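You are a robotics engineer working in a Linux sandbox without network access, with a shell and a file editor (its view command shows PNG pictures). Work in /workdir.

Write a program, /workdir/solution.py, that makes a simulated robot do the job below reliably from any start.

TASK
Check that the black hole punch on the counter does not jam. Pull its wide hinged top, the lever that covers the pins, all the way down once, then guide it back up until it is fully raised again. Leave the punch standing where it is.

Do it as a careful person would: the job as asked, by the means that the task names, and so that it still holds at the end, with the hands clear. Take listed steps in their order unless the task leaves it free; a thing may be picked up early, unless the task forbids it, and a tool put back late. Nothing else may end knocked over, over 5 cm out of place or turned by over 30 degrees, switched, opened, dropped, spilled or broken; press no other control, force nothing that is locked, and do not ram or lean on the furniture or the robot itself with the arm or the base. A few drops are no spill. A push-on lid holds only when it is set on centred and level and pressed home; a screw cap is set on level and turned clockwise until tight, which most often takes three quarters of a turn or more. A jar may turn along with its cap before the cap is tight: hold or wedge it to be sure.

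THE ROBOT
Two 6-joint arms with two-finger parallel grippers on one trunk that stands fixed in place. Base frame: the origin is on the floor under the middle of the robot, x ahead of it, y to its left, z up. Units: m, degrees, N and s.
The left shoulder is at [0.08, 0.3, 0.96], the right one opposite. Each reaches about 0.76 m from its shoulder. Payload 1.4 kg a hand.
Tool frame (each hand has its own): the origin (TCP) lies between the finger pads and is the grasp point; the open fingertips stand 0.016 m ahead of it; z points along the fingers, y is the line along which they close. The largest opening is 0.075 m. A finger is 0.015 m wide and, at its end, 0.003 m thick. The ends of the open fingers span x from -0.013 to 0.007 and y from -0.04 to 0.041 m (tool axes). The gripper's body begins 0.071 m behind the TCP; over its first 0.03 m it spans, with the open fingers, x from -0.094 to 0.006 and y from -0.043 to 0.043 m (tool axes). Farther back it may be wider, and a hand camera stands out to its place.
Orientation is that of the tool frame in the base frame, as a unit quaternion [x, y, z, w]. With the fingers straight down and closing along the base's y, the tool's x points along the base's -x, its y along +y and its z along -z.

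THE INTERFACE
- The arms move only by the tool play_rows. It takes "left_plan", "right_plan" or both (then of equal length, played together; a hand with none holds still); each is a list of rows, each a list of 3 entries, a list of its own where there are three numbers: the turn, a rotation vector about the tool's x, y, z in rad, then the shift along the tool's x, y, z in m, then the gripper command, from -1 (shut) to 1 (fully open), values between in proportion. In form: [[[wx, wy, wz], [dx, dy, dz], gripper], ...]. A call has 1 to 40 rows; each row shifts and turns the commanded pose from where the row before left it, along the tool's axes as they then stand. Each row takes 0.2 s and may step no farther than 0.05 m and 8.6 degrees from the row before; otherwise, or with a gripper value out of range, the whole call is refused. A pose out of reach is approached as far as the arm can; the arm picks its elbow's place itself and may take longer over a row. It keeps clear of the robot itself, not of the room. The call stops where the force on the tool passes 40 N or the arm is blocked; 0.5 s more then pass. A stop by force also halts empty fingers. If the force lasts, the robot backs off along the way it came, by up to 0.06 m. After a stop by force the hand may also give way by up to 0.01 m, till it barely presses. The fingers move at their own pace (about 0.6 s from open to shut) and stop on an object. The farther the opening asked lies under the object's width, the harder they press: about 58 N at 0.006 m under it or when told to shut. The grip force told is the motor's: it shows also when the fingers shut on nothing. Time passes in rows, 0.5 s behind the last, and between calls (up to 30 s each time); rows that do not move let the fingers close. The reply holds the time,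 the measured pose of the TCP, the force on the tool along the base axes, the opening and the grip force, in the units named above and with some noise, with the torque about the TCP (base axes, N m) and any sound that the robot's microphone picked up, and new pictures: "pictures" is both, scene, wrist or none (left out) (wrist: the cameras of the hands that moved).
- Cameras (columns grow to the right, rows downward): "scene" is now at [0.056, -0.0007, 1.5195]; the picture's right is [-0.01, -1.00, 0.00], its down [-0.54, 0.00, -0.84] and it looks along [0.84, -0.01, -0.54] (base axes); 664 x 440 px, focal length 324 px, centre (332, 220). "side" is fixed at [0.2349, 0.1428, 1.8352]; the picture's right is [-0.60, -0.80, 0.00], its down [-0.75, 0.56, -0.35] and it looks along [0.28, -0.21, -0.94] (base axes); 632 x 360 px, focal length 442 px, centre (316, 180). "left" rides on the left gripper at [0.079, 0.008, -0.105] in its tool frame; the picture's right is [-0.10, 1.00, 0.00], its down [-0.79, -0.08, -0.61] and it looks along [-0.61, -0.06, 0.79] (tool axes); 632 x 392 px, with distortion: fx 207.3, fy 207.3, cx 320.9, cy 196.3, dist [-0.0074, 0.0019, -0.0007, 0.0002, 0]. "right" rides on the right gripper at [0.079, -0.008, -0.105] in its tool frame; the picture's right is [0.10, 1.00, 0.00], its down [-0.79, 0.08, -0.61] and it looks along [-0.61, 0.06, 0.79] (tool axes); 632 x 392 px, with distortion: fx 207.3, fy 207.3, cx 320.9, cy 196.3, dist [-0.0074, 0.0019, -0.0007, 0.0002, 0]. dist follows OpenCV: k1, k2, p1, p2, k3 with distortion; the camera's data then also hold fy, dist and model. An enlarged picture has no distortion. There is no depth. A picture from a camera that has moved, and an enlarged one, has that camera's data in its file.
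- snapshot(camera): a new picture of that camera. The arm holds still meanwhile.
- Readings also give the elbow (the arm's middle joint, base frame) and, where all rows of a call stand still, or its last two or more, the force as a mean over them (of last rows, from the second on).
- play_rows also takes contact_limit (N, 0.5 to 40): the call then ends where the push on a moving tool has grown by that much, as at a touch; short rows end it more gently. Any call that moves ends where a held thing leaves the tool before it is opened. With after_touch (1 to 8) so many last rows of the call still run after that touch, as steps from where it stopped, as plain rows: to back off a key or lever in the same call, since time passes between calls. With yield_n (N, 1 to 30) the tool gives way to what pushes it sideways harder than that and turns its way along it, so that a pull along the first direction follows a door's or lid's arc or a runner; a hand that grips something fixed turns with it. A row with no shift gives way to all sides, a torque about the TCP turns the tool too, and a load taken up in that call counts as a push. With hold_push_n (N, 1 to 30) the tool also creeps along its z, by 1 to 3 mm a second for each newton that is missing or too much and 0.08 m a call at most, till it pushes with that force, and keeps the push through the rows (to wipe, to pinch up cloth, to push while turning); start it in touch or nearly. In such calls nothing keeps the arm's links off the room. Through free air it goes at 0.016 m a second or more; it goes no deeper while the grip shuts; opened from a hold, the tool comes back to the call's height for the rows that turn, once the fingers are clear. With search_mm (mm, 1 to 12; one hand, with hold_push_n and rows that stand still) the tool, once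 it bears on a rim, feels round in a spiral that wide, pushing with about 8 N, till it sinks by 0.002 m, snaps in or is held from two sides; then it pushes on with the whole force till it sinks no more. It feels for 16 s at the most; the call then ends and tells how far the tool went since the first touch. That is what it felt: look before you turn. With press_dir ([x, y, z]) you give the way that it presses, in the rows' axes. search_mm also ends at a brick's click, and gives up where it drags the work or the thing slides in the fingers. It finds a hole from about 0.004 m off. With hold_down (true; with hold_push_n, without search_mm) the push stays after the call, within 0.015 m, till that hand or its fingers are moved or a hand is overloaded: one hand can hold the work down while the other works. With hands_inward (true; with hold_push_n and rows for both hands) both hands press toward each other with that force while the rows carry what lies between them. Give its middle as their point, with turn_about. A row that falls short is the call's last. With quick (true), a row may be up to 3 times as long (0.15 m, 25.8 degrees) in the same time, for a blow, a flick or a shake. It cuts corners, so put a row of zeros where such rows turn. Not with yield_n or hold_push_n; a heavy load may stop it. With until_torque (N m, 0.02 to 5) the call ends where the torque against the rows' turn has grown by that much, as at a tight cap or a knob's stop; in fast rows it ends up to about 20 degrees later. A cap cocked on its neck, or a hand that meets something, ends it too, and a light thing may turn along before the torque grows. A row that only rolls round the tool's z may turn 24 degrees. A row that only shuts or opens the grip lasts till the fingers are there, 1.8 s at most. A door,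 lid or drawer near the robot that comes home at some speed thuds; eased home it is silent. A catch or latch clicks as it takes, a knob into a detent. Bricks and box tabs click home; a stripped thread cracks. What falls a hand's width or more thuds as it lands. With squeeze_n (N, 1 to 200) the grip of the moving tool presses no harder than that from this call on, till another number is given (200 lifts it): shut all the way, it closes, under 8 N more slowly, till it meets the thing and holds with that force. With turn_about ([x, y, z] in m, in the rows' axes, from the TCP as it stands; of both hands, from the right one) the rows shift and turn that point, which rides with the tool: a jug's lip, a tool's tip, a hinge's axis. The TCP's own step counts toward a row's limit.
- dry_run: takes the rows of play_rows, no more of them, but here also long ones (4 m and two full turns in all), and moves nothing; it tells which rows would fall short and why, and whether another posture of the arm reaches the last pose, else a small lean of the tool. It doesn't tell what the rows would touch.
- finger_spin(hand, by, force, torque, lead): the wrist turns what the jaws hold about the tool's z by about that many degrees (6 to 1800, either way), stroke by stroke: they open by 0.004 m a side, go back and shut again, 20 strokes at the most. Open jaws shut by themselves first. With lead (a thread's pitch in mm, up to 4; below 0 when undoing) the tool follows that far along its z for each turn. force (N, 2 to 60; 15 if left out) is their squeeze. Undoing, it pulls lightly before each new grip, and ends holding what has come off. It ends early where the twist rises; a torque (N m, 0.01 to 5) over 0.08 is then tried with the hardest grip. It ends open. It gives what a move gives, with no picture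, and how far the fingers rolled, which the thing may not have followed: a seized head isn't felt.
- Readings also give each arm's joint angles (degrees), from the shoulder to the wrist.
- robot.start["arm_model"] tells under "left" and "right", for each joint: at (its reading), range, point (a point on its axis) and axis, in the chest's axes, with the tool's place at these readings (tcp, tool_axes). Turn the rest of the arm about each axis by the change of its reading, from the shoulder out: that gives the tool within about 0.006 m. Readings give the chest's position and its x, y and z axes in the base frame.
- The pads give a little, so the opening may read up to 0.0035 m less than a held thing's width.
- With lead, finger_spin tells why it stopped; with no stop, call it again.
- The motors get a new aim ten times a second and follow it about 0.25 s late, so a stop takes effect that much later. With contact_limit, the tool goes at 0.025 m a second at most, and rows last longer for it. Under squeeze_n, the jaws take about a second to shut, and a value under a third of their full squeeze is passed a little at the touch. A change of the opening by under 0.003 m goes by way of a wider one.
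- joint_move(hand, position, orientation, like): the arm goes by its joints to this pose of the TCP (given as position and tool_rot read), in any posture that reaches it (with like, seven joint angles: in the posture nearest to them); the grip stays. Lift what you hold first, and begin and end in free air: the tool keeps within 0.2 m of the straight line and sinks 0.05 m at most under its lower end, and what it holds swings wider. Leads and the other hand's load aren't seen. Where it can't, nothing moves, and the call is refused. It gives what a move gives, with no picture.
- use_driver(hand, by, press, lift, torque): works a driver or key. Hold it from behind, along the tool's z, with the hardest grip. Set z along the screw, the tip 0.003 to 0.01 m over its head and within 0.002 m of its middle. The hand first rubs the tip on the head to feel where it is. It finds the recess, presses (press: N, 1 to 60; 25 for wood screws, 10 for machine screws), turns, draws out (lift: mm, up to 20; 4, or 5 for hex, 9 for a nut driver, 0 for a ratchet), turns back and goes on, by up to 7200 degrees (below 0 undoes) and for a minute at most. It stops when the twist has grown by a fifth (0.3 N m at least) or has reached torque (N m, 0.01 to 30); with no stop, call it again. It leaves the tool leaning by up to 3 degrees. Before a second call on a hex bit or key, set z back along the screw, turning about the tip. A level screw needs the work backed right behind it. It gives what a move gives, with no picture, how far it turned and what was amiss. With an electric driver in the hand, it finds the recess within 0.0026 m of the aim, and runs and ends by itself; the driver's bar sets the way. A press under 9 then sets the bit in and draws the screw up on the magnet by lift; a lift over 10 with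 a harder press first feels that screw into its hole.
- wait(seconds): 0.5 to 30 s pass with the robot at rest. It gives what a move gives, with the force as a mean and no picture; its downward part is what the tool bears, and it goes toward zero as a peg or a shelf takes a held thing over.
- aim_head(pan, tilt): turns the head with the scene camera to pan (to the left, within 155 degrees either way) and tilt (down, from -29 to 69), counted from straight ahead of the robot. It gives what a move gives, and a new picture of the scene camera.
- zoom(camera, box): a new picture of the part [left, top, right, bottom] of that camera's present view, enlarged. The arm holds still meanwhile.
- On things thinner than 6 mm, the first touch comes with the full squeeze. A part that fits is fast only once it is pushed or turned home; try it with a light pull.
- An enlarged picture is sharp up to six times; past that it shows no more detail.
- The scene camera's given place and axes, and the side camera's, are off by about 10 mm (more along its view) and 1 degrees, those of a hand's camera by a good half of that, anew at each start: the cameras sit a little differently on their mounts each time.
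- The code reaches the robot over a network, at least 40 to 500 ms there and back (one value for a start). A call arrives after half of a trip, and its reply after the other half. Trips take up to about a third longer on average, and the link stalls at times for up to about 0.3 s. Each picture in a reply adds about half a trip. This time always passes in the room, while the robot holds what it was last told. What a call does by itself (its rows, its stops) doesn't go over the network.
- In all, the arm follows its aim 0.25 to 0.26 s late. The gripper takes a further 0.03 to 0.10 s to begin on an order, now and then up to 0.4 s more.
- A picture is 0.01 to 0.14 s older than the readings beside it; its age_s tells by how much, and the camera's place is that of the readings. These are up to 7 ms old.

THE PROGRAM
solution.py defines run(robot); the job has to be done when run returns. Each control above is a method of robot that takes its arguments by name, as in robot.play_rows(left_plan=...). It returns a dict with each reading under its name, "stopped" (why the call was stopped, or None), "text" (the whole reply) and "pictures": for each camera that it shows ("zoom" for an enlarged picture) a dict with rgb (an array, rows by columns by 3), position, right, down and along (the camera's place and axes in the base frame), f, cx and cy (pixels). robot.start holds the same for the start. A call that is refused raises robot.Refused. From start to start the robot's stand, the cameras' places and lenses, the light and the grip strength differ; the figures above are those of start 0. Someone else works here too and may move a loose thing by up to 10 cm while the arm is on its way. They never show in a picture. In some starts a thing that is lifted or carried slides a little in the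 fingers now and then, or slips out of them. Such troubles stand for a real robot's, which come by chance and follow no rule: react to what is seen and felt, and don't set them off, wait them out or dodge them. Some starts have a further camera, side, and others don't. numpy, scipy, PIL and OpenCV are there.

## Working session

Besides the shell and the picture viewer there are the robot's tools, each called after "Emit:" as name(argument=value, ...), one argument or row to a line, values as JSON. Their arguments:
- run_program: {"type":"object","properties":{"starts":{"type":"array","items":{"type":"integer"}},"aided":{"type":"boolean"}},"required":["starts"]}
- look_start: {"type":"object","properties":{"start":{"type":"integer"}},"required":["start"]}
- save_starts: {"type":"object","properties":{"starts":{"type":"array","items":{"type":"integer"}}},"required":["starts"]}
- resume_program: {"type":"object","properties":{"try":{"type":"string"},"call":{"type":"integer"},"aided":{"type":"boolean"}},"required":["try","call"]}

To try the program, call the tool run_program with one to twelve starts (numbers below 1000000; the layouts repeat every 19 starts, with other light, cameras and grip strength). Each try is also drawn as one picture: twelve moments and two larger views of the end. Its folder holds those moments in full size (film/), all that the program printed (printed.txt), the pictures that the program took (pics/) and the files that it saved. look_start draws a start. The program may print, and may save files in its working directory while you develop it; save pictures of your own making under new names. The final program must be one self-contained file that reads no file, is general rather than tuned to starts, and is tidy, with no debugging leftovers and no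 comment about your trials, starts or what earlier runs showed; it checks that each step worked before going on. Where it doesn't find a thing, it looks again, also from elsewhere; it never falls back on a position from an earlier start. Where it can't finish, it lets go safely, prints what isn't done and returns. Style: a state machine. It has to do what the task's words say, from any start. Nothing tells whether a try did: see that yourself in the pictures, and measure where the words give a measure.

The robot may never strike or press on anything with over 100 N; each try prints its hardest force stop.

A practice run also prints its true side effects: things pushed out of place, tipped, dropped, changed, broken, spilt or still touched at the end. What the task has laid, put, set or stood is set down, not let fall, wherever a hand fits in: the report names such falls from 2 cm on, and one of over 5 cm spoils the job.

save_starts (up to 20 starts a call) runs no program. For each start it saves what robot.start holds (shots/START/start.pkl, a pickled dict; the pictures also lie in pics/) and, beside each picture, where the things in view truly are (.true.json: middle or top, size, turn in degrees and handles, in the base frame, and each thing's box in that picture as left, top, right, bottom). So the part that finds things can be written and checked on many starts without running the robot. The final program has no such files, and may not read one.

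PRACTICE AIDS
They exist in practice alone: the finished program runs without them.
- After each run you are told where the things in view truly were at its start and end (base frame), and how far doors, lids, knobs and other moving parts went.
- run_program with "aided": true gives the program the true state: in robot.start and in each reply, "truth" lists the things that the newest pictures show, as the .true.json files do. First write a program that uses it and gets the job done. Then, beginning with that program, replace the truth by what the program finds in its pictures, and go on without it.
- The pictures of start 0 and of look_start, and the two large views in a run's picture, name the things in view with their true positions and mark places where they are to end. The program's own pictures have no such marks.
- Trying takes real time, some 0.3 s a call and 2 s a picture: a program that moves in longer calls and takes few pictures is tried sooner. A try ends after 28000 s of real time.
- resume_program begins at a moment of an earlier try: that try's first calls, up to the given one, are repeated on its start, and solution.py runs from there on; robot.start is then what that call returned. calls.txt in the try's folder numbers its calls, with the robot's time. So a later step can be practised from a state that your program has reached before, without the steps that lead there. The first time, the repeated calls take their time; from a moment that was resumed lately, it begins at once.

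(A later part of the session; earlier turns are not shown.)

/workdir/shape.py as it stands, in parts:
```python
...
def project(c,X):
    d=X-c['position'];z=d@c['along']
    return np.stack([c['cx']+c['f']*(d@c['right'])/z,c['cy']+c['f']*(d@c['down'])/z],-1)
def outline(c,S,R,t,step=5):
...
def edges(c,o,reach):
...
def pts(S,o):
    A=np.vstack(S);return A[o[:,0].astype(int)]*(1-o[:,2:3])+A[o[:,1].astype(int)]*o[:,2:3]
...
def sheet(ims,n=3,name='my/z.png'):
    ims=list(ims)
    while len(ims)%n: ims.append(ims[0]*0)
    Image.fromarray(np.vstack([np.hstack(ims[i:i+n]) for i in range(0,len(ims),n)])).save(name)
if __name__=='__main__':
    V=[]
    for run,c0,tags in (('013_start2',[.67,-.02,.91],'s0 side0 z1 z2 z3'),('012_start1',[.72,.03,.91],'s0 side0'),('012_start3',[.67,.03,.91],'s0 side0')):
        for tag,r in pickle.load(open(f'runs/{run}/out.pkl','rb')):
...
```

View /workdir/my/z.png

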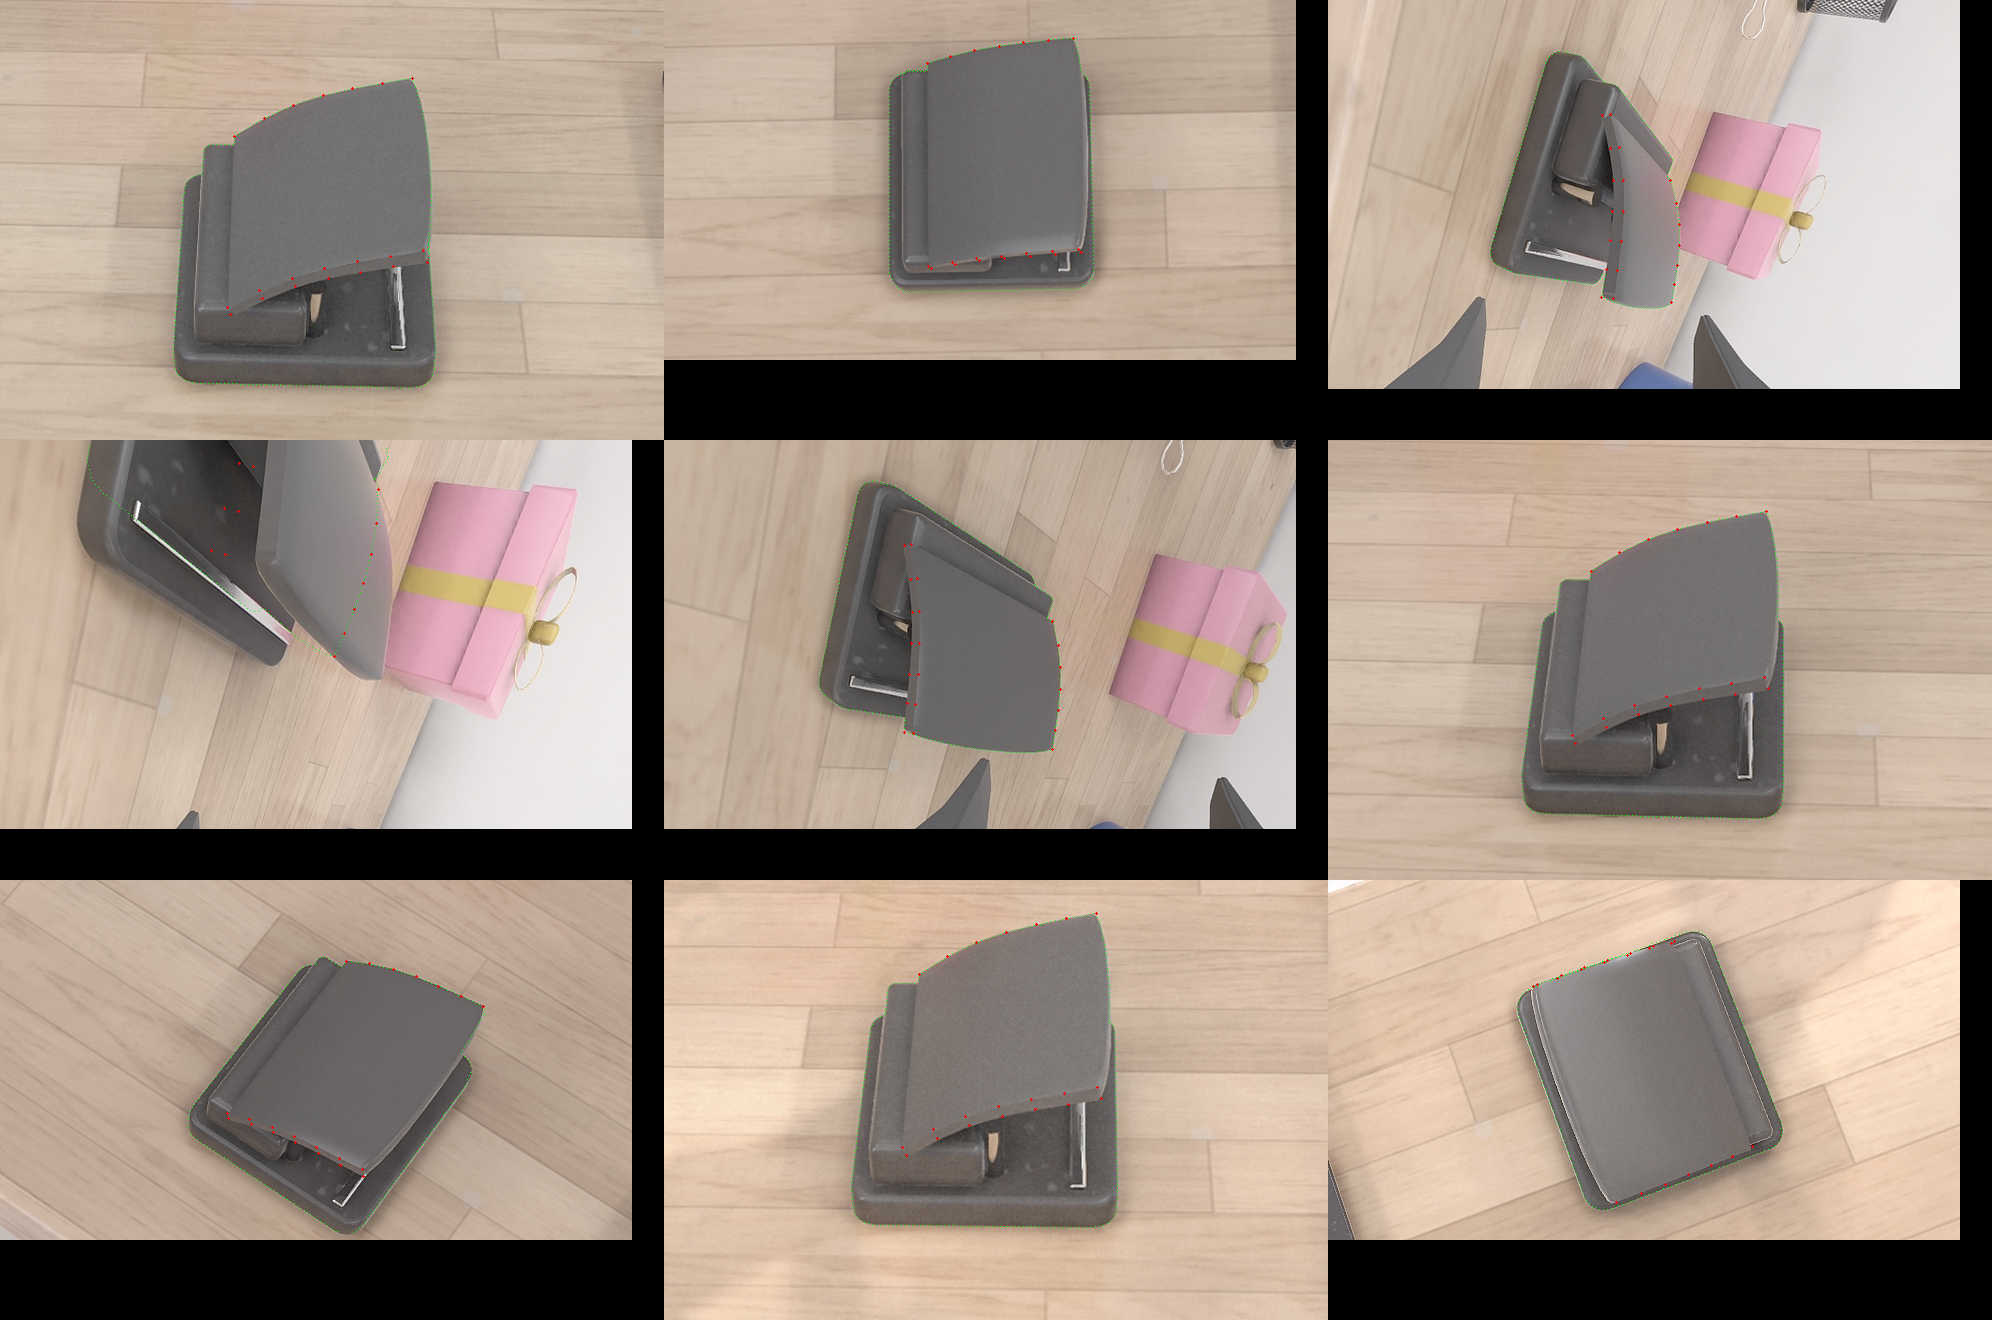

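```bash
cd /workdir && sed -i "s/'s0 side0 z1 z2 z3'/'s0 side0 z1 z3'/" shape.py && python3 shape.py | tail -10 && python3 -c "
from shape import *
import glob
ims=[]
for n in list(range(12))+[38,57,76,1900]:
    d=pickle.load(open(f'shots/{n}/start.pkl','rb'));c=d['pictures']['right']
    c={k:(np.array(v) if isinstance(v,list) else v) for k,v in c.items()}
    im=c['rgb'].copy();R=Rot.from_quat(d['right_tool_rot']).as_matrix()
    for u in project(c,np.array([[0,-.039,.016],[0,.039,.016]])@R.T+d['right_position']): cv2.circle(im,tuple(np.round(u).astype(int)),2,(255,0,0),-1)
    ims.append(im[60:330,120:520])
print(c.keys())
sheet(ims,4)
"
```

```text
3 0.13058487093697344
{'bx': 0.058, 'by': 0.0525, 'bh': 0.0147, 'br': 0.0096, 'be': 0.0017, 'kx': 0.0517, 'k0': -0.0, 'k1': 0.044, 'kz': 0.0373, 'kr': 0.003, 'ke': 0.0035, 'y0': 0.0307, 'z0': 0.0386, 'y1': -0.0437, 'z1': 0.0714, 'b2': 0.0061, 'b3': -0.0026, 't0': 0.0045, 't1': 0.0059, 'w0': 0.0537, 'w1': 0.0539, 'wm': 0.0003, 'cv': 0.0034, 'cr': 0.0029}
[ 0.669  -0.0083  0.9085] [0.0574 0.6608 0.303 ]
[ 0.683  -0.0242  0.8951] [-0.4246 -0.5397 -0.2639]
[ 0.6856 -0.0276  0.8885] [-0.1564  3.4933 -0.9575]
[ 0.6789 -0.0262  0.8912] [-0.1973  3.4958 -0.7952]
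[0.7293 0.0333 0.9047] [-0.3718  0.1248 -0.2237]
[0.7263 0.0209 0.8971] [-0.2117  0.0911 -0.1589]
[0.673  0.0345 0.9269] [-0.6441 -0.0739  0.494 ]
[0.6722 0.0322 0.9133] [-1.5879  0.6867 -0.1565]
dict_keys(['position', 'right', 'down', 'along', 'f', 'cx', 'cy', 'fy', 'dist', 'model', 'age_s', 'rgb'])
```

View /workdir/my/z.png

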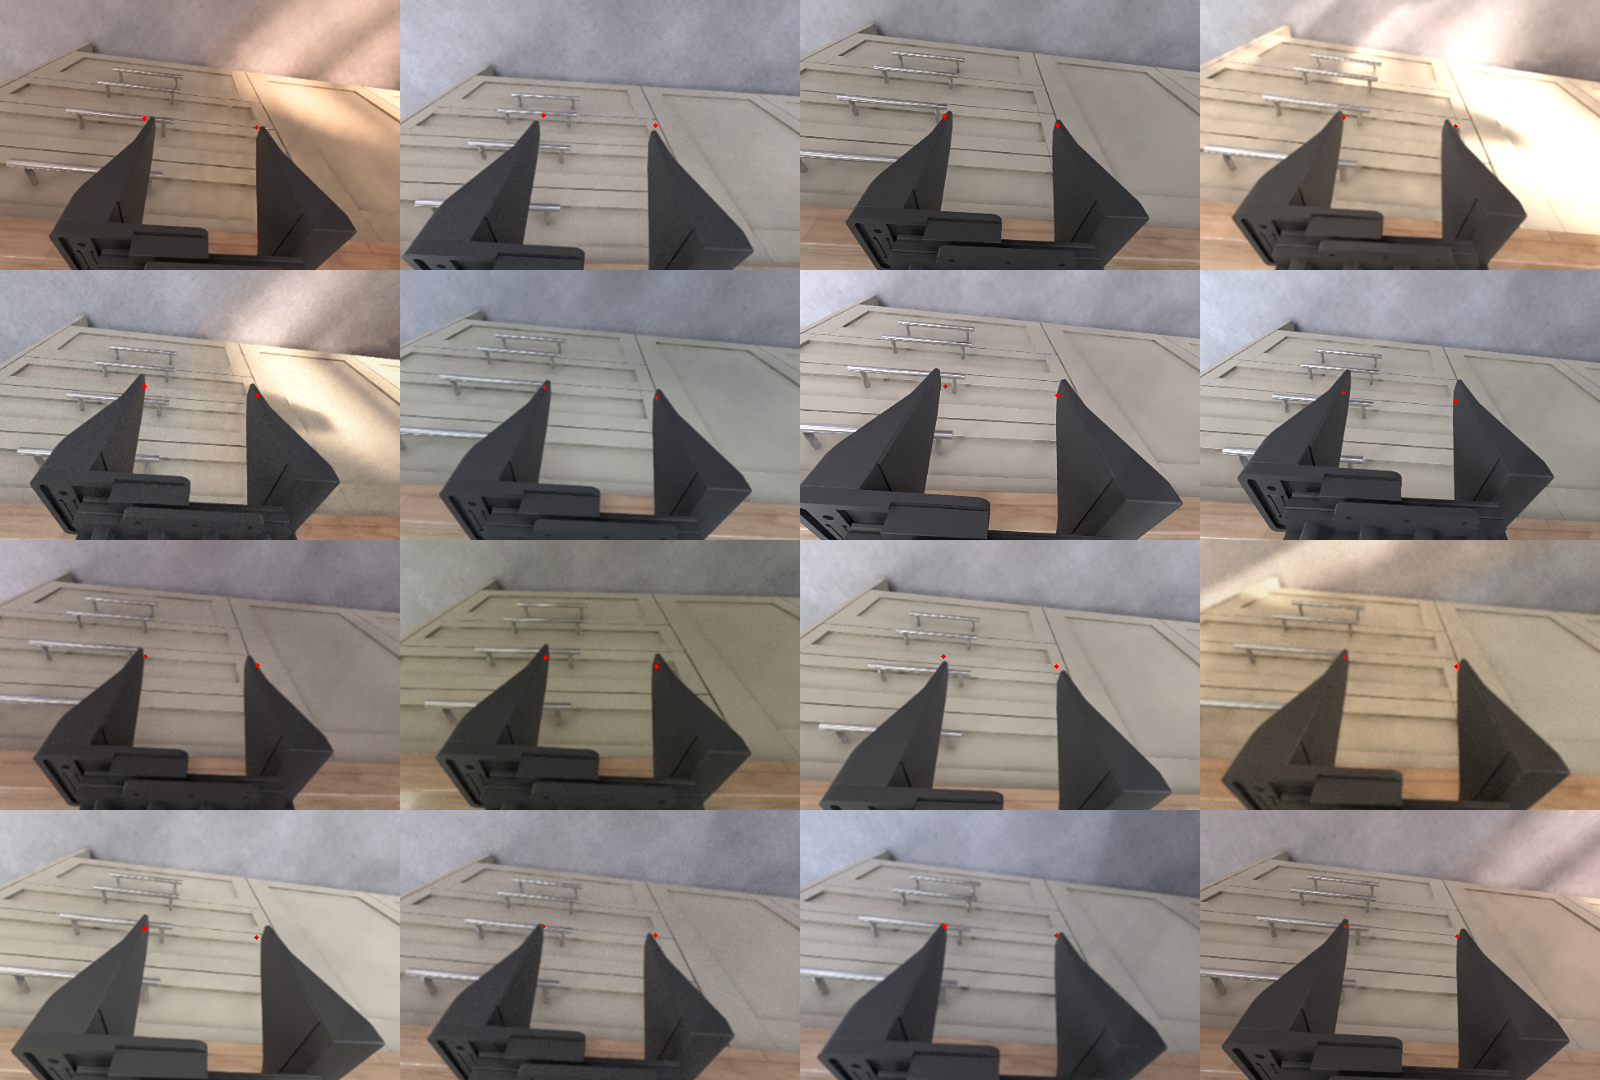

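```bash
cd /workdir && cat > fshape.py <<'EOF'
from shape import *
import glob
# cross sections: z, x near (camera side), x far, thickness, inner relief
F0=np.array([[.016,.006,-.002,.002,0],[-.004,.005,-.018,.007,0],[-.056,-.012,-.075,.036,0.002]])
def fingers(F,w):
    S=[]
    for sg in (-1,1):
        ribs=[np.array([[x,sg*(w/2+y),z] for x in (a,b) for y in (i,t)]) for z,a,b,t,i in F]
        S+=[np.r_[a,b] for a,b in zip(ribs,ribs[1:])]
    return S
def intool(c,r,h='right'):
    c={k:(np.array(v) if isinstance(v,list) else v) for k,v in c.items()};R=Rot.from_quat(r[h+'_tool_rot']).as_matrix()
    c['position']=R.T@(c['position']-r[h+'_position'])
    for k in ('right','down','along'): c[k]=R.T@c[k]
    return c
def fitt(c,S,t,reaches):
    for reach in reaches:
        o,_=outline(c,S,np.eye(3),t,3);e,ok=edges(c,o,reach);X=pts(S,o);ok&=X[:,2]>-.05;o=o[ok];e=e[ok];X=X[ok]
        t=least_squares(lambda x:((project(c,X+x)-e)*o[:,5:7]).sum(1),t,loss='soft_l1',f_scale=reach/8,x_scale=.01).x
    return t
if __name__=='__main__':
    V=[]
    for f in sorted(glob.glob('shots/*/start.pkl')):
        d=pickle.load(open(f,'rb'));V.append([[(intool(d['pictures']['right'],d),d['right_width'])],np.zeros(3)])
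    o=dict(pickle.load(open('runs/013_start2/out.pkl','rb')))
    V.append([[(intool(o[a]['pictures']['zoom'],o[b]),o[b]['right_width']) for a,b in (('zo','v3'),('zh','half'),('zs','shut'))]+[(intool(o[b]['pictures']['right'],o[b]),o[b]['right_width']) for b in ('v3','half','shut')],np.zeros(3)])
    print([w for c,w in V[-1][0]])
    F=F0.copy()
    for v in V: c,w=v[0][0];v[1]=fitt(c,fingers(F,w),v[1],np.array((25,18,12,8))*(1 if c['f']<400 else 3))
    for reach in (10,8,6,4,3,3):
        D=[]
        for n,(cs,t) in enumerate(V):
            for c,w in cs:
                S=fingers(F,w);o,_=outline(c,S,np.eye(3),t,4);e,ok=edges(c,o,reach*(1 if c['f']<400 else 2));ok&=pts(S,o)[:,2]>-.05;D.append((n,c,w,o[ok],e[ok]))
        def f(x):
            G=F+x[:15].reshape(3,5);T=x[15:].reshape(-1,3)+[v[1] for v in V]
            W=np.full((3,5),300.);W[0,0]=W[2,0]=1e5
            return np.concatenate([((G-F0)*W).ravel(),T.ravel()*100,T.mean(0)*1e4]+[((project(c,pts(fingers(G,w),o)+T[n])-e)*o[:,5:7]).sum(1) for n,c,w,o,e in D])
        r=least_squares(f,np.zeros(15+3*len(V)),loss='soft_l1',f_scale=.7,x_scale='jac',max_nfev=8)
        F+=r.x[:15].reshape(3,5)
        for v,y in zip(V,r.x[15:].reshape(-1,3)): v[1]=v[1]+y
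        print(reach,np.median(np.abs(r.fun)))
    print(F);T=np.array([v[1] for v in V]);print(T.mean(0),T.std(0),np.abs(T).max(0),T[-1])
    def dr(c,w,t):
        im=np.zeros((392,632,3),np.uint8);a=c['rgb'];im[:a.shape[0],:a.shape[1]]=255*(a/255.)**.6
        for u in outline(c,fingers(F,w),np.eye(3),t,3)[0][:,3:5]: im[int(round(u[1])),int(round(u[0]))]=(0,255,0)
        return im
    sheet([dr(c,w,t) for cs,t in V[-4:] for c,w in cs])
EOF
time python3 fshape.py
```

```text
[0.075, 0.0381, 0.0, 0.075, 0.0381, 0.0]
10 0.4892539466914368
8 0.4336382009332178
6 0.3556673203850071
4 0.3129986657099444
3 0.2745539805135264
3 0.26916991390769685
[[ 0.016   0.0053 -0.0067  0.0022 -0.0006]
 [-0.0073  0.0054 -0.0254  0.0059 -0.0003]
 [-0.056   0.0057 -0.076   0.0253  0.0041]]
[-0.     -0.0003  0.0001] [0.0053 0.003  0.006 ] [0.0119 0.0079 0.0101] [-0.0029  0.0022  0.0036]
real	0m27.497s
user	0m36.719s
sys	0m0.288s
```

View /workdir/my/z.png

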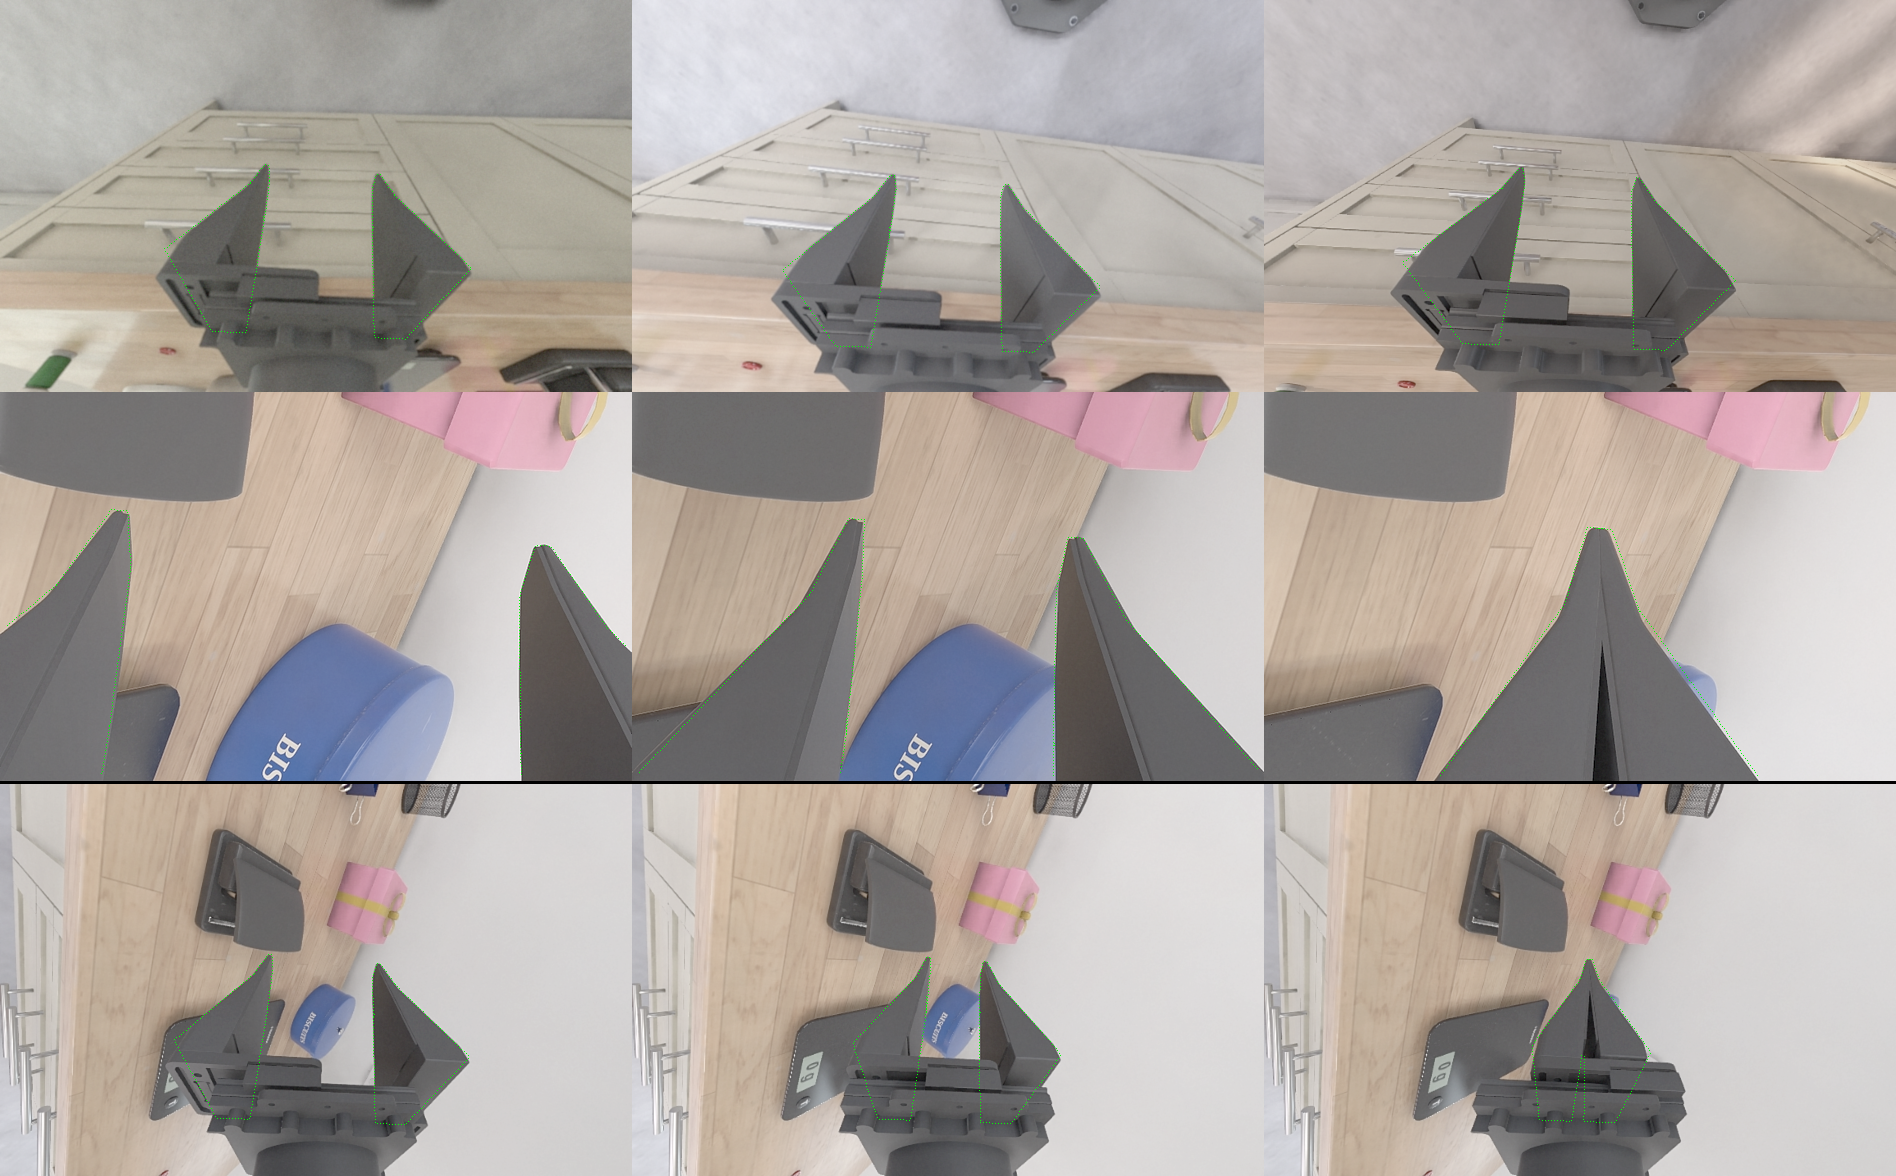

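```bash
cd /workdir && mkdir -p src && cat > src/a_vision.py <<'EOF'
import cv2
import numpy as np
from scipy.ndimage import map_coordinates
from scipy.optimize import least_squares
from scipy.spatial.transform import Rotation

# ---------------------------------------------------------------- shapes
# A shape is a list of convex pieces, each an array of corners. Punch frame: origin under the
# middle of the base, x along the hinge, y from the lever's free edge to the hinge, z up.
# A state places a shape: [x, y, z, yaw, lean about y, lean about x, lever angle or opening].

HINGE = np.array([0.0, 0.029, 0.034])
LEVER_HALF_WIDTH = 0.054
FREE_EDGE_Y = -0.0437
HINGE_EDGE_Y = 0.0307
FULL_STROKE = np.radians(16.0)


def rounded_box(half_x, y0, y1, z0, z1, corner, bevel):
    rings = ((bevel, z0), (0, z0 + bevel), (0, z1 - bevel), (0.3 * bevel, z1 - 0.3 * bevel), (bevel, z1))
    return np.array([[sx * (half_x - corner + (corner - inset) * np.cos(a)), y + sy * (corner - inset) * np.sin(a), z]
                     for inset, z in rings
                     for sx in (-1, 1)
                     for sy, y in ((-1, y0 + corner), (1, y1 - corner))
                     for a in np.radians([0, 30, 60, 90])])


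def lever_top(x, y):
    """The point of the raised lever's upper face over (x, y)."""
    s = (y - HINGE_EDGE_Y) / (FREE_EDGE_Y - HINGE_EDGE_Y)
    arch = 4 * s * (1 - s) * (0.0087 - 0.0052 * s)
    crown = 0.0029 * (1 - (x / LEVER_HALF_WIDTH) ** 2)
    return np.stack([x, y, 0.0386 + 0.0328 * s + arch + crown], -1)


def lever_rib(s):
    """The lever's cross-section at the share s of the way from the hinge to the free edge."""
    across = np.linspace(-1, 1, 7)
    edge = FREE_EDGE_Y - 0.0034 * (1 - across ** 2)
    top = lever_top(across * LEVER_HALF_WIDTH, HINGE_EDGE_Y + s * (edge - HINGE_EDGE_Y))
    return np.vstack([top, top - (0.0045 + 0.0014 * s) * np.array([0, 0.276, 0.961])])


def between(ribs):
    return [np.vstack(pair) for pair in zip(ribs, ribs[1:])]


def swing(points, angle):
    """Where points of the lever are when it is pressed down by that angle."""
    return Rotation.from_rotvec([angle, 0, 0]).apply(points - HINGE) + HINGE


PUNCH_BODY = [rounded_box(0.058, -0.0525, 0.0525, 0.0, 0.0147, 0.0096, 0.0015),
              rounded_box(0.0517, 0.0, 0.044, 0.012, 0.0373, 0.0035, 0.0035)]
PUNCH_LEVER = between([lever_rib(s) for s in np.linspace(0, 1, 7)])

# Cross-sections of a finger in the tool frame: z, its two ends in x, inner face, outer face.
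FINGER_RIBS = ((0.016, 0.0053, -0.0067, -0.0006, 0.0022),
               (-0.0073, 0.0054, -0.0254, -0.0003, 0.0059),
               (-0.048, 0.0057, -0.0677, 0.0034, 0.0221))


def punch_shape(angle):
    return PUNCH_BODY + [swing(piece, angle) for piece in PUNCH_LEVER]


def finger_shape(opening):
    return [piece for side in (-1, 1) for piece in between(
        [np.array([[x, side * (opening / 2 + y), z] for x in (x0, x1) for y in (inner, outer)])
         for z, x0, x1, inner, outer in FINGER_RIBS])]


def attitude(state):
    return Rotation.from_euler("zyx", state[3:6]).as_matrix()


def placed(shape, state):
    turn = attitude(state)
    return [piece @ turn.T + state[:3] for piece in shape(state[6])]


# ---------------------------------------------------------------- seeing

class View:
    """A picture with its camera, in which dark shapes are found by their outline."""

    def __init__(self, picture):
        self.origin = np.array(picture["position"], float)
        self.axes = np.array([picture[name] for name in ("right", "down", "along")], float)
        self.f = float(picture["f"])
        self.centre = np.array([picture["cx"], picture["cy"]], float)
        light = np.asarray(picture["rgb"]).max(2).astype(np.float32)
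        if picture.get("dist") is not None:
            ideal = np.array([[self.f, 0, self.centre[0]], [0, self.f, self.centre[1]], [0, 0, 1]])
            lens = ideal.copy()
            lens[1, 1] = picture.get("fy", self.f)
            maps = cv2.initUndistortRectifyMap(lens, np.array(picture["dist"], float), None, ideal,
                                               light.shape[::-1], cv2.CV_32FC1)
            light = cv2.remap(light, *maps, cv2.INTER_LINEAR, borderMode=cv2.BORDER_REPLICATE)
        self.light = cv2.GaussianBlur(light, (0, 0), 0.8)
        self.size = np.array(light.shape[::-1])
        self.dark = np.clip((0.7 - self.light / np.percentile(self.light, 60)) / 0.25, 0, 1).astype(np.float32)
        self.hidden = np.zeros(light.shape, np.uint8)

    def depth(self, points):
        return (points - self.origin) @ self.axes[2]

    def pixels(self, points):
        local = (points - self.origin) @ self.axes.T
        return self.centre + self.f * local[..., :2] / np.maximum(local[..., 2:], 0.01)

    def point(self, pixel, depth):
        return self.origin + depth * np.append((pixel - self.centre) / self.f, 1) @ self.axes

    def shows(self, pixels, margin):
        return ((pixels >= margin) & (pixels < self.size - margin)).all(-1)

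    def silhouette(self, pieces):
        mask = np.zeros(self.light.shape, np.uint8)
        for piece in pieces:
            cv2.fillConvexPoly(mask, cv2.convexHull(np.round(16 * self.pixels(piece)).astype(np.int32)), 1, shift=4)
        return mask

    def outline(self, pieces):
        """Samples of the visible outline: the two corners each lies between, its share of the
        way from one to the other, its pixel and the outward normal there."""
        samples, first = [], 0
        for piece in pieces:
            corners = self.pixels(piece)
            a = cv2.convexHull(corners.astype(np.float32), returnPoints=False).ravel()
            b = np.roll(a, -1)
            sides = corners[b] - corners[a]
            lengths = np.linalg.norm(sides, axis=1)
            ends = np.append(0, np.cumsum(lengths))
            along = np.arange(1.0, ends[-1], max(2.0, ends[-1] / 150))
            k = np.searchsorted(ends, along) - 1
            share = (along - ends[k]) / lengths[k]
            samples.append(np.c_[first + a[k], first + b[k], share, corners[a[k]] + share[:, None] * sides[k],
                                 sides[k, 1] / lengths[k], -sides[k, 0] / lengths[k]])
            first += len(piece)
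        samples = np.vstack(samples)
        samples = samples[self.shows(samples[:, 3:5], 5)]
        u, v = np.round(samples[:, 3:5] + 2 * samples[:, 5:]).astype(int).T
        samples = samples[(self.silhouette(pieces) | self.hidden)[v, u] == 0]
        return samples[:, :2].astype(int), samples[:, 2:3], samples[:, 3:5], samples[:, 5:]

    def edges(self, pixels, normals, reach):
        """How far along each normal the picture steps from dark to light, and whether it does."""
        steps = np.arange(-reach - 1.5, reach + 1.6, 0.5)
        line = pixels[:, None] + steps[:, None] * normals[:, None]
        light = map_coordinates(self.light, [line[..., 1], line[..., 0]], order=1, mode="nearest")
        rise = light[:, 6:] - light[:, :-6]
        best, each = rise.argmax(1), np.arange(len(pixels))
        peak = np.clip(rise - 0.6 * rise[each, best, None], 0, None)
        peak *= np.abs(np.arange(rise.shape[1]) - best[:, None]) <= 4
        return peak @ steps[3:-3] / (peak.sum(1) + 1e-9), rise[each, best] > 0.25 * light[each, best] + 4

    def match(self, shape, guess, span, depths):
        """Shifts a shape by up to span pixels, at these multiples of its distance, to where the
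        picture is dark inside it and light around it. Gives a score up to 1, and the state."""
        best = (0.0, guess)
        pieces = placed(shape, guess)
        middle = np.vstack(pieces).mean(0)
        dark = np.pad((self.dark - 0.5) * (1 - self.hidden), span)
        for factor in depths:
            mask = self.silhouette([piece + (factor - 1) * (middle - self.origin) for piece in pieces])
            area = cv2.countNonZero(mask)
            rim = 2 * int(1 + np.sqrt(area) / 12) + 1
            grown = cv2.dilate(mask, np.ones((rim, rim), np.uint8))
            ring = grown - mask
            if area < 100 or not ring.any():
                continue
            x, y, w, h = cv2.boundingRect(grown)
            box = np.s_[y:y + h, x:x + w]
            template = (mask[box] / area - ring[box] / cv2.countNonZero(ring)).astype(np.float32)
            scores = cv2.matchTemplate(dark[y:y + h + 2 * span, x:x + w + 2 * span], template, cv2.TM_CCORR)
            _, score, _, shift = cv2.minMaxLoc(scores)
            if score > best[0]:
                moved = self.point(self.pixels(middle) + shift - span, factor * self.depth(middle))
                best = (score, np.r_[guess[:3] + moved - middle, guess[3:]])
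        return best

    def fit(self, shape, guess, spread, reach):
        """Pulls a shape's outline onto the edges within reach pixels; spread tells how far each
        part of the state may be off. Gives the share of the outline that fits, and the state."""
        state, spread = np.array(guess, float), np.array(spread)
        for reach in np.geomspace(reach, 2.5, 9):
            pieces = placed(shape, state)
            ends, share, pixels, normals = self.outline(pieces)
            if len(pixels) < 30:
                return 0.0, state
            gaps, found = self.edges(pixels, normals, reach)
            corners = self.pixels(np.vstack(pieces))
            slopes = []
            for nudge in np.diag(1e-3 * spread):
                moves = (self.pixels(np.vstack(placed(shape, state + nudge))) - corners) / 1e-3
                slopes.append((((1 - share) * moves[ends[:, 0]] + share * moves[ends[:, 1]]) * normals).sum(1))
            slopes, misses = np.array(slopes), gaps
            for scale in (reach, reach / 2, reach / 4, reach / 4):
                weighted = slopes * found / (scale ** 2 + misses ** 2) / 4
                step = np.linalg.solve(weighted @ slopes.T + np.eye(7), weighted @ gaps + (guess - state) / spread)
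                misses = gaps - step @ slopes
            state += step * spread
        size = np.ptp(corners, axis=0).max()
        return np.mean(found & (np.abs(misses) < 0.5 + size / 250)), state

    def dark_spots(self, smallest, largest):
        """The middles and radii of the dark patches with a radius in that range, in pixels."""
        solid = cv2.morphologyEx((self.dark > 0.5).astype(np.uint8), cv2.MORPH_CLOSE, np.ones((5, 5), np.uint8))
        radii = cv2.distanceTransform(solid, cv2.DIST_L2, 5)
        while True:
            _, radius, _, pixel = cv2.minMaxLoc(radii)
            if radius < smallest:
                return
            if radius <= largest:
                yield np.array(pixel, float), radius
            cv2.circle(radii, pixel, int(2 * radius), 0, -1)


def punch_candidates(view):
    """The dark things in a wide view that could be the punch, the likeliest first."""
    found = []
    for pixel, radius in view.dark_spots(0.05 * view.f / 1.4, 0.06 * view.f / 0.35):
        foot = view.point(pixel, 0.052 * view.f / radius) - [0, 0, 0.03]
        if not view.shows(pixel, radius) or np.hypot(*foot[:2]) > 1.3:
            continue
        turns = [view.match(punch_shape, np.r_[foot, yaw, 0, 0, 0], int(radius), (0.85, 0.95, 1.05, 1.17))
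                 for yaw in np.radians(np.arange(-180, 180, 20))]
        turns = sorted((turn for turn in turns if turn[0] > 0.55), key=lambda turn: -turn[0])
        fits = [view.fit(punch_shape, state, [0.05, 0.05, 0.05, 0.3, 0.01, 0.01, 0.01], 4) for _, state in turns[:5]]
        found += sorted(fits, key=lambda fit: -fit[0])[:2]
    return sorted((fit for fit in found if fit[0] > 0.4), key=lambda fit: -fit[0])
EOF
cat > tv.py <<'EOF'
exec(open('src/a_vision.py').read())
import pickle,glob,json,time
np.set_printoptions(precision=3,suppress=True,linewidth=200)
for f in sorted(glob.glob('shots/*/start.pkl'),key=lambda s:int(s.split('/')[1])):
    d=pickle.load(open(f,'rb'));n=f.split('/')[1];line=f'{n:>6} '
    c=[t for t in json.load(open(glob.glob(f'shots/{n}/pics/*scene.true.json')[0]))['things'] if t['name']=='hole punch'][0]['centre']
    for cam in ('scene','side'):
        t=time.time();C=punch_candidates(View(d['pictures'][cam]))
        wrong=[s for s,x in C if np.linalg.norm(x[:2]-c[:2])>.08]
        line+=f'{time.time()-t:.1f}s '+(f'{C[0][0]:.2f} {(1000*(C[0][1][:3]-[c[0],c[1],.91])).round()} {np.degrees(C[0][1][3]):.0f} w{max(wrong,default=0):.2f}' if C else 'NONE')+' | '
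    v=View(d['pictures']['right']);R=Rotation.from_quat(d['right_tool_rot']).as_matrix();v.origin=R.T@(v.origin-d['right_position']);v.axes=v.axes@R
    s0,g=v.match(finger_shape,np.r_[np.zeros(6),.075],30,(.9,.95,1,1.05,1.1))
    s,x=v.fit(finger_shape,g,[.01,.01,.01,.01,.01,.01,1e-4],6)
    print(line,f'{s0:.2f} {s:.2f}',(1000*(x[:3]+attitude(x)@[0,0,.016]-[0,0,.016])).round(1),np.degrees(x[3:6]).round(1))
EOF
python3 tv.py
```

```text
     0 1.1s 0.95 [-0. -4.  2.] -0 w0.59 | 1.0s 0.98 [  7.   3. -13.] -0 w0.72 |  0.62 0.40 [  2.2   0.7 -16.1] [-0.2  0.1  2.4]
     1 1.1s 0.98 [10.  6. -6.] 0 w0.56 | 0.8s 0.91 [  6.  -8. -12.] -0 w0.68 |  0.60 0.70 [-3.5 -2.9 -8.8] [-0.  -0.2 -0.2]
     2 1.0s 0.97 [ 3. 13. -4.] 0 w0.54 | 0.7s 0.86 [ 14.  -4. -16.] 0 w0.75 |  0.62 0.29 [  3.5   1.2 -15. ] [-0.3 -0.9 -0.2]
     3 0.8s 1.00 [10.  8. 13.] 1 w0.51 | 0.6s 0.88 [ 3.  1. 11.] 0 w0.00 |  0.61 0.46 [  1.6  -8.7 -10.1] [-0.6 -0.1  2.4]
     4 1.0s 0.96 [ 0.  1. -4.] 0 w0.54 | 0.8s 0.92 [ 1. 19. -2.] 0 w0.68 |  0.64 0.46 [  5.9  -7.2 -11.1] [-0.5 -0.   2.4]
     5 1.0s 0.99 [26. 18. -6.] 0 w0.57 | 1.2s 0.95 [ -0.  -8. -11.] -0 w0.71 |  0.63 0.38 [  5.   -1.5 -12.9] [-0.3 -0.2  1.6]
     6 1.2s 0.99 [ 4.  2. -2.] 0 w0.58 | 1.0s 0.98 [  2.   5. -11.] -1 w0.75 |  0.60 0.68 [12.6 -2.5 -9.3] [-0.1  0.7 -0.4]
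     7 1.4s 0.99 [ 13.   4. -24.] 1 w0.58 | 0.4s 0.89 [  7.  -5. -11.] -0 w0.72 |  0.63 0.39 [12.4 -1.  -7.5] [-0.3  0.1  1.5]
     8 1.3s 0.99 [  6. -16. -25.] -1 w0.56 | 0.6s 0.94 [-0.  2. -6.] 1 w0.65 |  0.63 0.32 [  4.   -5.  -13.4] [-0.5 -0.2  0.5]
     9 1.2s 0.90 [  8.  10. -19.] 0 w0.63 | 1.2s 0.96 [ 10.  -1. -14.] 0 w0.77 |  0.63 0.48 [ 6.4  1.8 -8. ] [ 0.7 -0.2 -0.9]
    10 1.2s 0.96 [ 7. -4. 10.] 1 w0.56 | 1.0s 0.92 [ 5. -6. -8.] -0 w0.72 |  0.60 0.73 [-1.9  2.6 -9.9] [-0.1  0.1  0.4]
    11 1.1s 0.99 [ 14. -10.   3.] -1 w0.61 | 0.9s 0.92 [ 2.  4. -9.] 0 w0.53 |  0.59 0.66 [ 4.8  1.9 -6.2] [-0.3  0.2  0.1]
    12 1.2s 0.95 [23.  3.  5.] 1 w0.50 | 0.8s 0.94 [-6.  6. -4.] -1 w0.74 |  0.63 0.48 [ 1.  -7.3 -8.9] [-0.2  0.   2.4]
    13 1.1s 0.93 [  2.   3. -27.] 1 w0.56 | 0.9s 0.84 [ -2.  -2. -19.] -0 w0.00 |  0.62 0.38 [-1.4 -4.3 -8.3] [-0.3 -0.4  1.7]
    14 1.4s 0.95 [  4.  -5. -22.] -1 w0.60 | 1.0s 0.98 [  3.  -3. -13.] -0 w0.65 |  0.62 0.48 [  4.8  -9.  -12.9] [-0.7 -0.   2.5]
    15 1.2s 0.98 [ 6. 24. -2.] 2 w0.53 | 0.3s 0.90 [ 1.  5. -0.] 1 w0.67 |  0.62 0.46 [  4.4   2.9 -12.5] [ 0.2 -0.4 -1.1]
    16 1.2s 0.96 [ 1. -0. 11.] 1 w0.61 | 0.5s 0.92 [ 16.   1. -19.] -0 w0.70 |  0.61 0.38 [  2.7  -1.5 -13.8] [ 0.8 -0.  -1.2]
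    17 1.0s 0.99 [-10.  -7.  -3.] 1 w0.65 | 0.9s 0.96 [ 7. 10. -7.] 0 w0.67 |  0.62 0.45 [-2.5  3.7 -8. ] [ 0.3 -0.2 -1.1]
    18 0.9s 0.97 [ -9.   1. -27.] 0 w0.55 | 0.9s 0.87 [-15.   5.  -6.] 0 w0.64 |  0.63 0.32 [-3.7 -4.6 -9.8] [-0.5 -0.7  1.1]
    19 1.2s 0.95 [ 4. -3.  8.] -1 w0.56 | 0.8s 0.85 [ -4.   2. -19.] 0 w0.74 |  0.64 0.43 [-1.4 -1.  -8.2] [-0.2 -0.1  2.2]
    20 1.3s 0.97 [-5. -6. -3.] -0 w0.60 | 0.8s 0.95 [ 7. 13. -3.] 0 w0.70 |  0.62 0.31 [ -2.5 -10.1  -8.3] [-0.8 -0.5  1.3]
    21 0.9s 0.96 [ 2.  8. -4.] -1 w0.55 | 0.6s 0.92 [-11.  -2.   8.] -0 w0.42 |  0.59 0.68 [-3.6  4.9 -7.8] [ 0.3 -0.  -0.3]
    38 1.1s 0.96 [ 12.   3. -29.] 0 w0.56 | 0.7s 0.99 [ -3.   2. -13.] -0 w0.71 |  0.60 0.67 [ 9.5  2.5 -7.9] [0.1 0.2 0.1]
    39 0.9s 0.93 [ 6. 11.  7.] 1 w0.50 | 0.7s 0.97 [5. 4. 5.] 0 w0.74 |  0.60 0.66 [ 7.3 -1.3 -5.5] [ 0.3  0.4 -0.1]
    40 1.2s 0.96 [16. -3.  9.] 0 w0.59 | 0.8s 0.93 [1. 8. 5.] 0 w0.58 |  0.59 0.65 [11.9  1.3 -4.5] [0.1 0.6 0. ]
    57 1.3s 0.95 [  9. -12. -13.] 0 w0.51 | 0.5s 0.96 [10. 12. -4.] 0 w0.68 |  0.61 0.44 [-1.2 -1.7 -9.2] [ 0.6 -0.6 -1. ]
    58 1.1s 0.87 [ 8. 10.  0.] 1 w0.52 | 1.0s 0.89 [ -4.   6. -20.] 0 w0.68 |  0.58 0.67 [ 3.3  2.9 -5.3] [-0.4 -0.3  0.5]
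    59 1.2s 0.99 [-7.  1. -7.] -0 w0.59 | 0.6s 0.96 [-5. -5. -3.] 1 w0.00 |  0.61 0.67 [ 3.7 -2.8 -4.6] [-0.1  0.   0.9]
    76 1.1s 0.97 [ 14. -21. -15.] -0 w0.43 | 0.7s 0.97 [  2.  -8. -15.] 0 w0.58 |  0.59 0.67 [ 1.2  0.6 -6.7] [-0.3 -0.2  0.4]
    77 1.3s 0.95 [ 3.  4. 13.] 1 w0.53 | 0.4s 0.88 [ 6.  2. -3.] -0 w0.68 |  0.61 0.41 [  8.2  -8.  -11.6] [-0.5 -0.1  2. ]
    78 1.1s 0.99 [ 1. 13. -1.] 0 w0.60 | 1.2s 0.82 [-2. -0. -9.] -0 w0.71 |  0.65 0.46 [ 1.7 -4.3 -6.9] [-0.5  0.4  1.7]
  1900 1.4s 0.99 [  9. -15.   3.] -1 w0.59 | 0.5s 0.97 [ 11. -16. -11.] 0 w0.71 |  0.60 0.65 [ 3.6  1.1 -4.7] [-0.2 -0.1  0.1]
  1901 1.1s 0.99 [ 1. -5. 26.] 0 w0.55 | 0.3s 0.98 [ -2.  12. -31.] -0 w0.72 |  0.60 0.67 [ 2.   2.1 -5.5] [-0.1 -0.1 -0.1]
  1902 1.0s 0.96 [ 1.  4. -4.] 0 w0.55 | 0.7s 0.97 [ 8. 14.  7.] 0 w0.75 |  0.58 0.64 [ 6.8  1.  -1.4] [-0.1 -0.4  0.3]
190000 1.3s 0.99 [-10.   0.  -4.] -0 w0.58 | 0.7s 0.92 [ 5.  4. -2.] -0 w0.00 |  0.59 0.66 [ 2.4  2.5 -3.3] [ 0.3  0.1 -0.1]
190001 1.0s 0.89 [-10.  44.   5.] -0 w0.50 | 0.8s 0.94 [ 9. -4.  4.] -0 w0.41 |  0.60 0.66 [ 4.6  2.1 -6.5] [ 0.2 -0.4 -0.2]
190002 1.1s 0.98 [ 15.  -0. -24.] 1 w0.57 | 1.0s 0.97 [  3.   0. -15.] -0 w0.72 |  0.63 0.38 [-1.1 -3.5 -8.4] [-0.4 -0.4  2.3]
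950000 1.3s 0.97 [15. 18. 14.] -0 w0.50 | 0.3s 0.93 [ 0. -2. -2.] -1 w0.75 |  0.61 0.47 [  2.5   0.  -14.4] [ 0.5 -0.3 -1.8]
950001 1.0s 0.94 [  0.   2. -12.] -0 w0.57 | 0.6s 0.94 [16.  8. -3.] -0 w0.54 |  0.60 0.68 [ 3.7 -3.5 -3.8] [ 0.2  0.4 -0.3]
```

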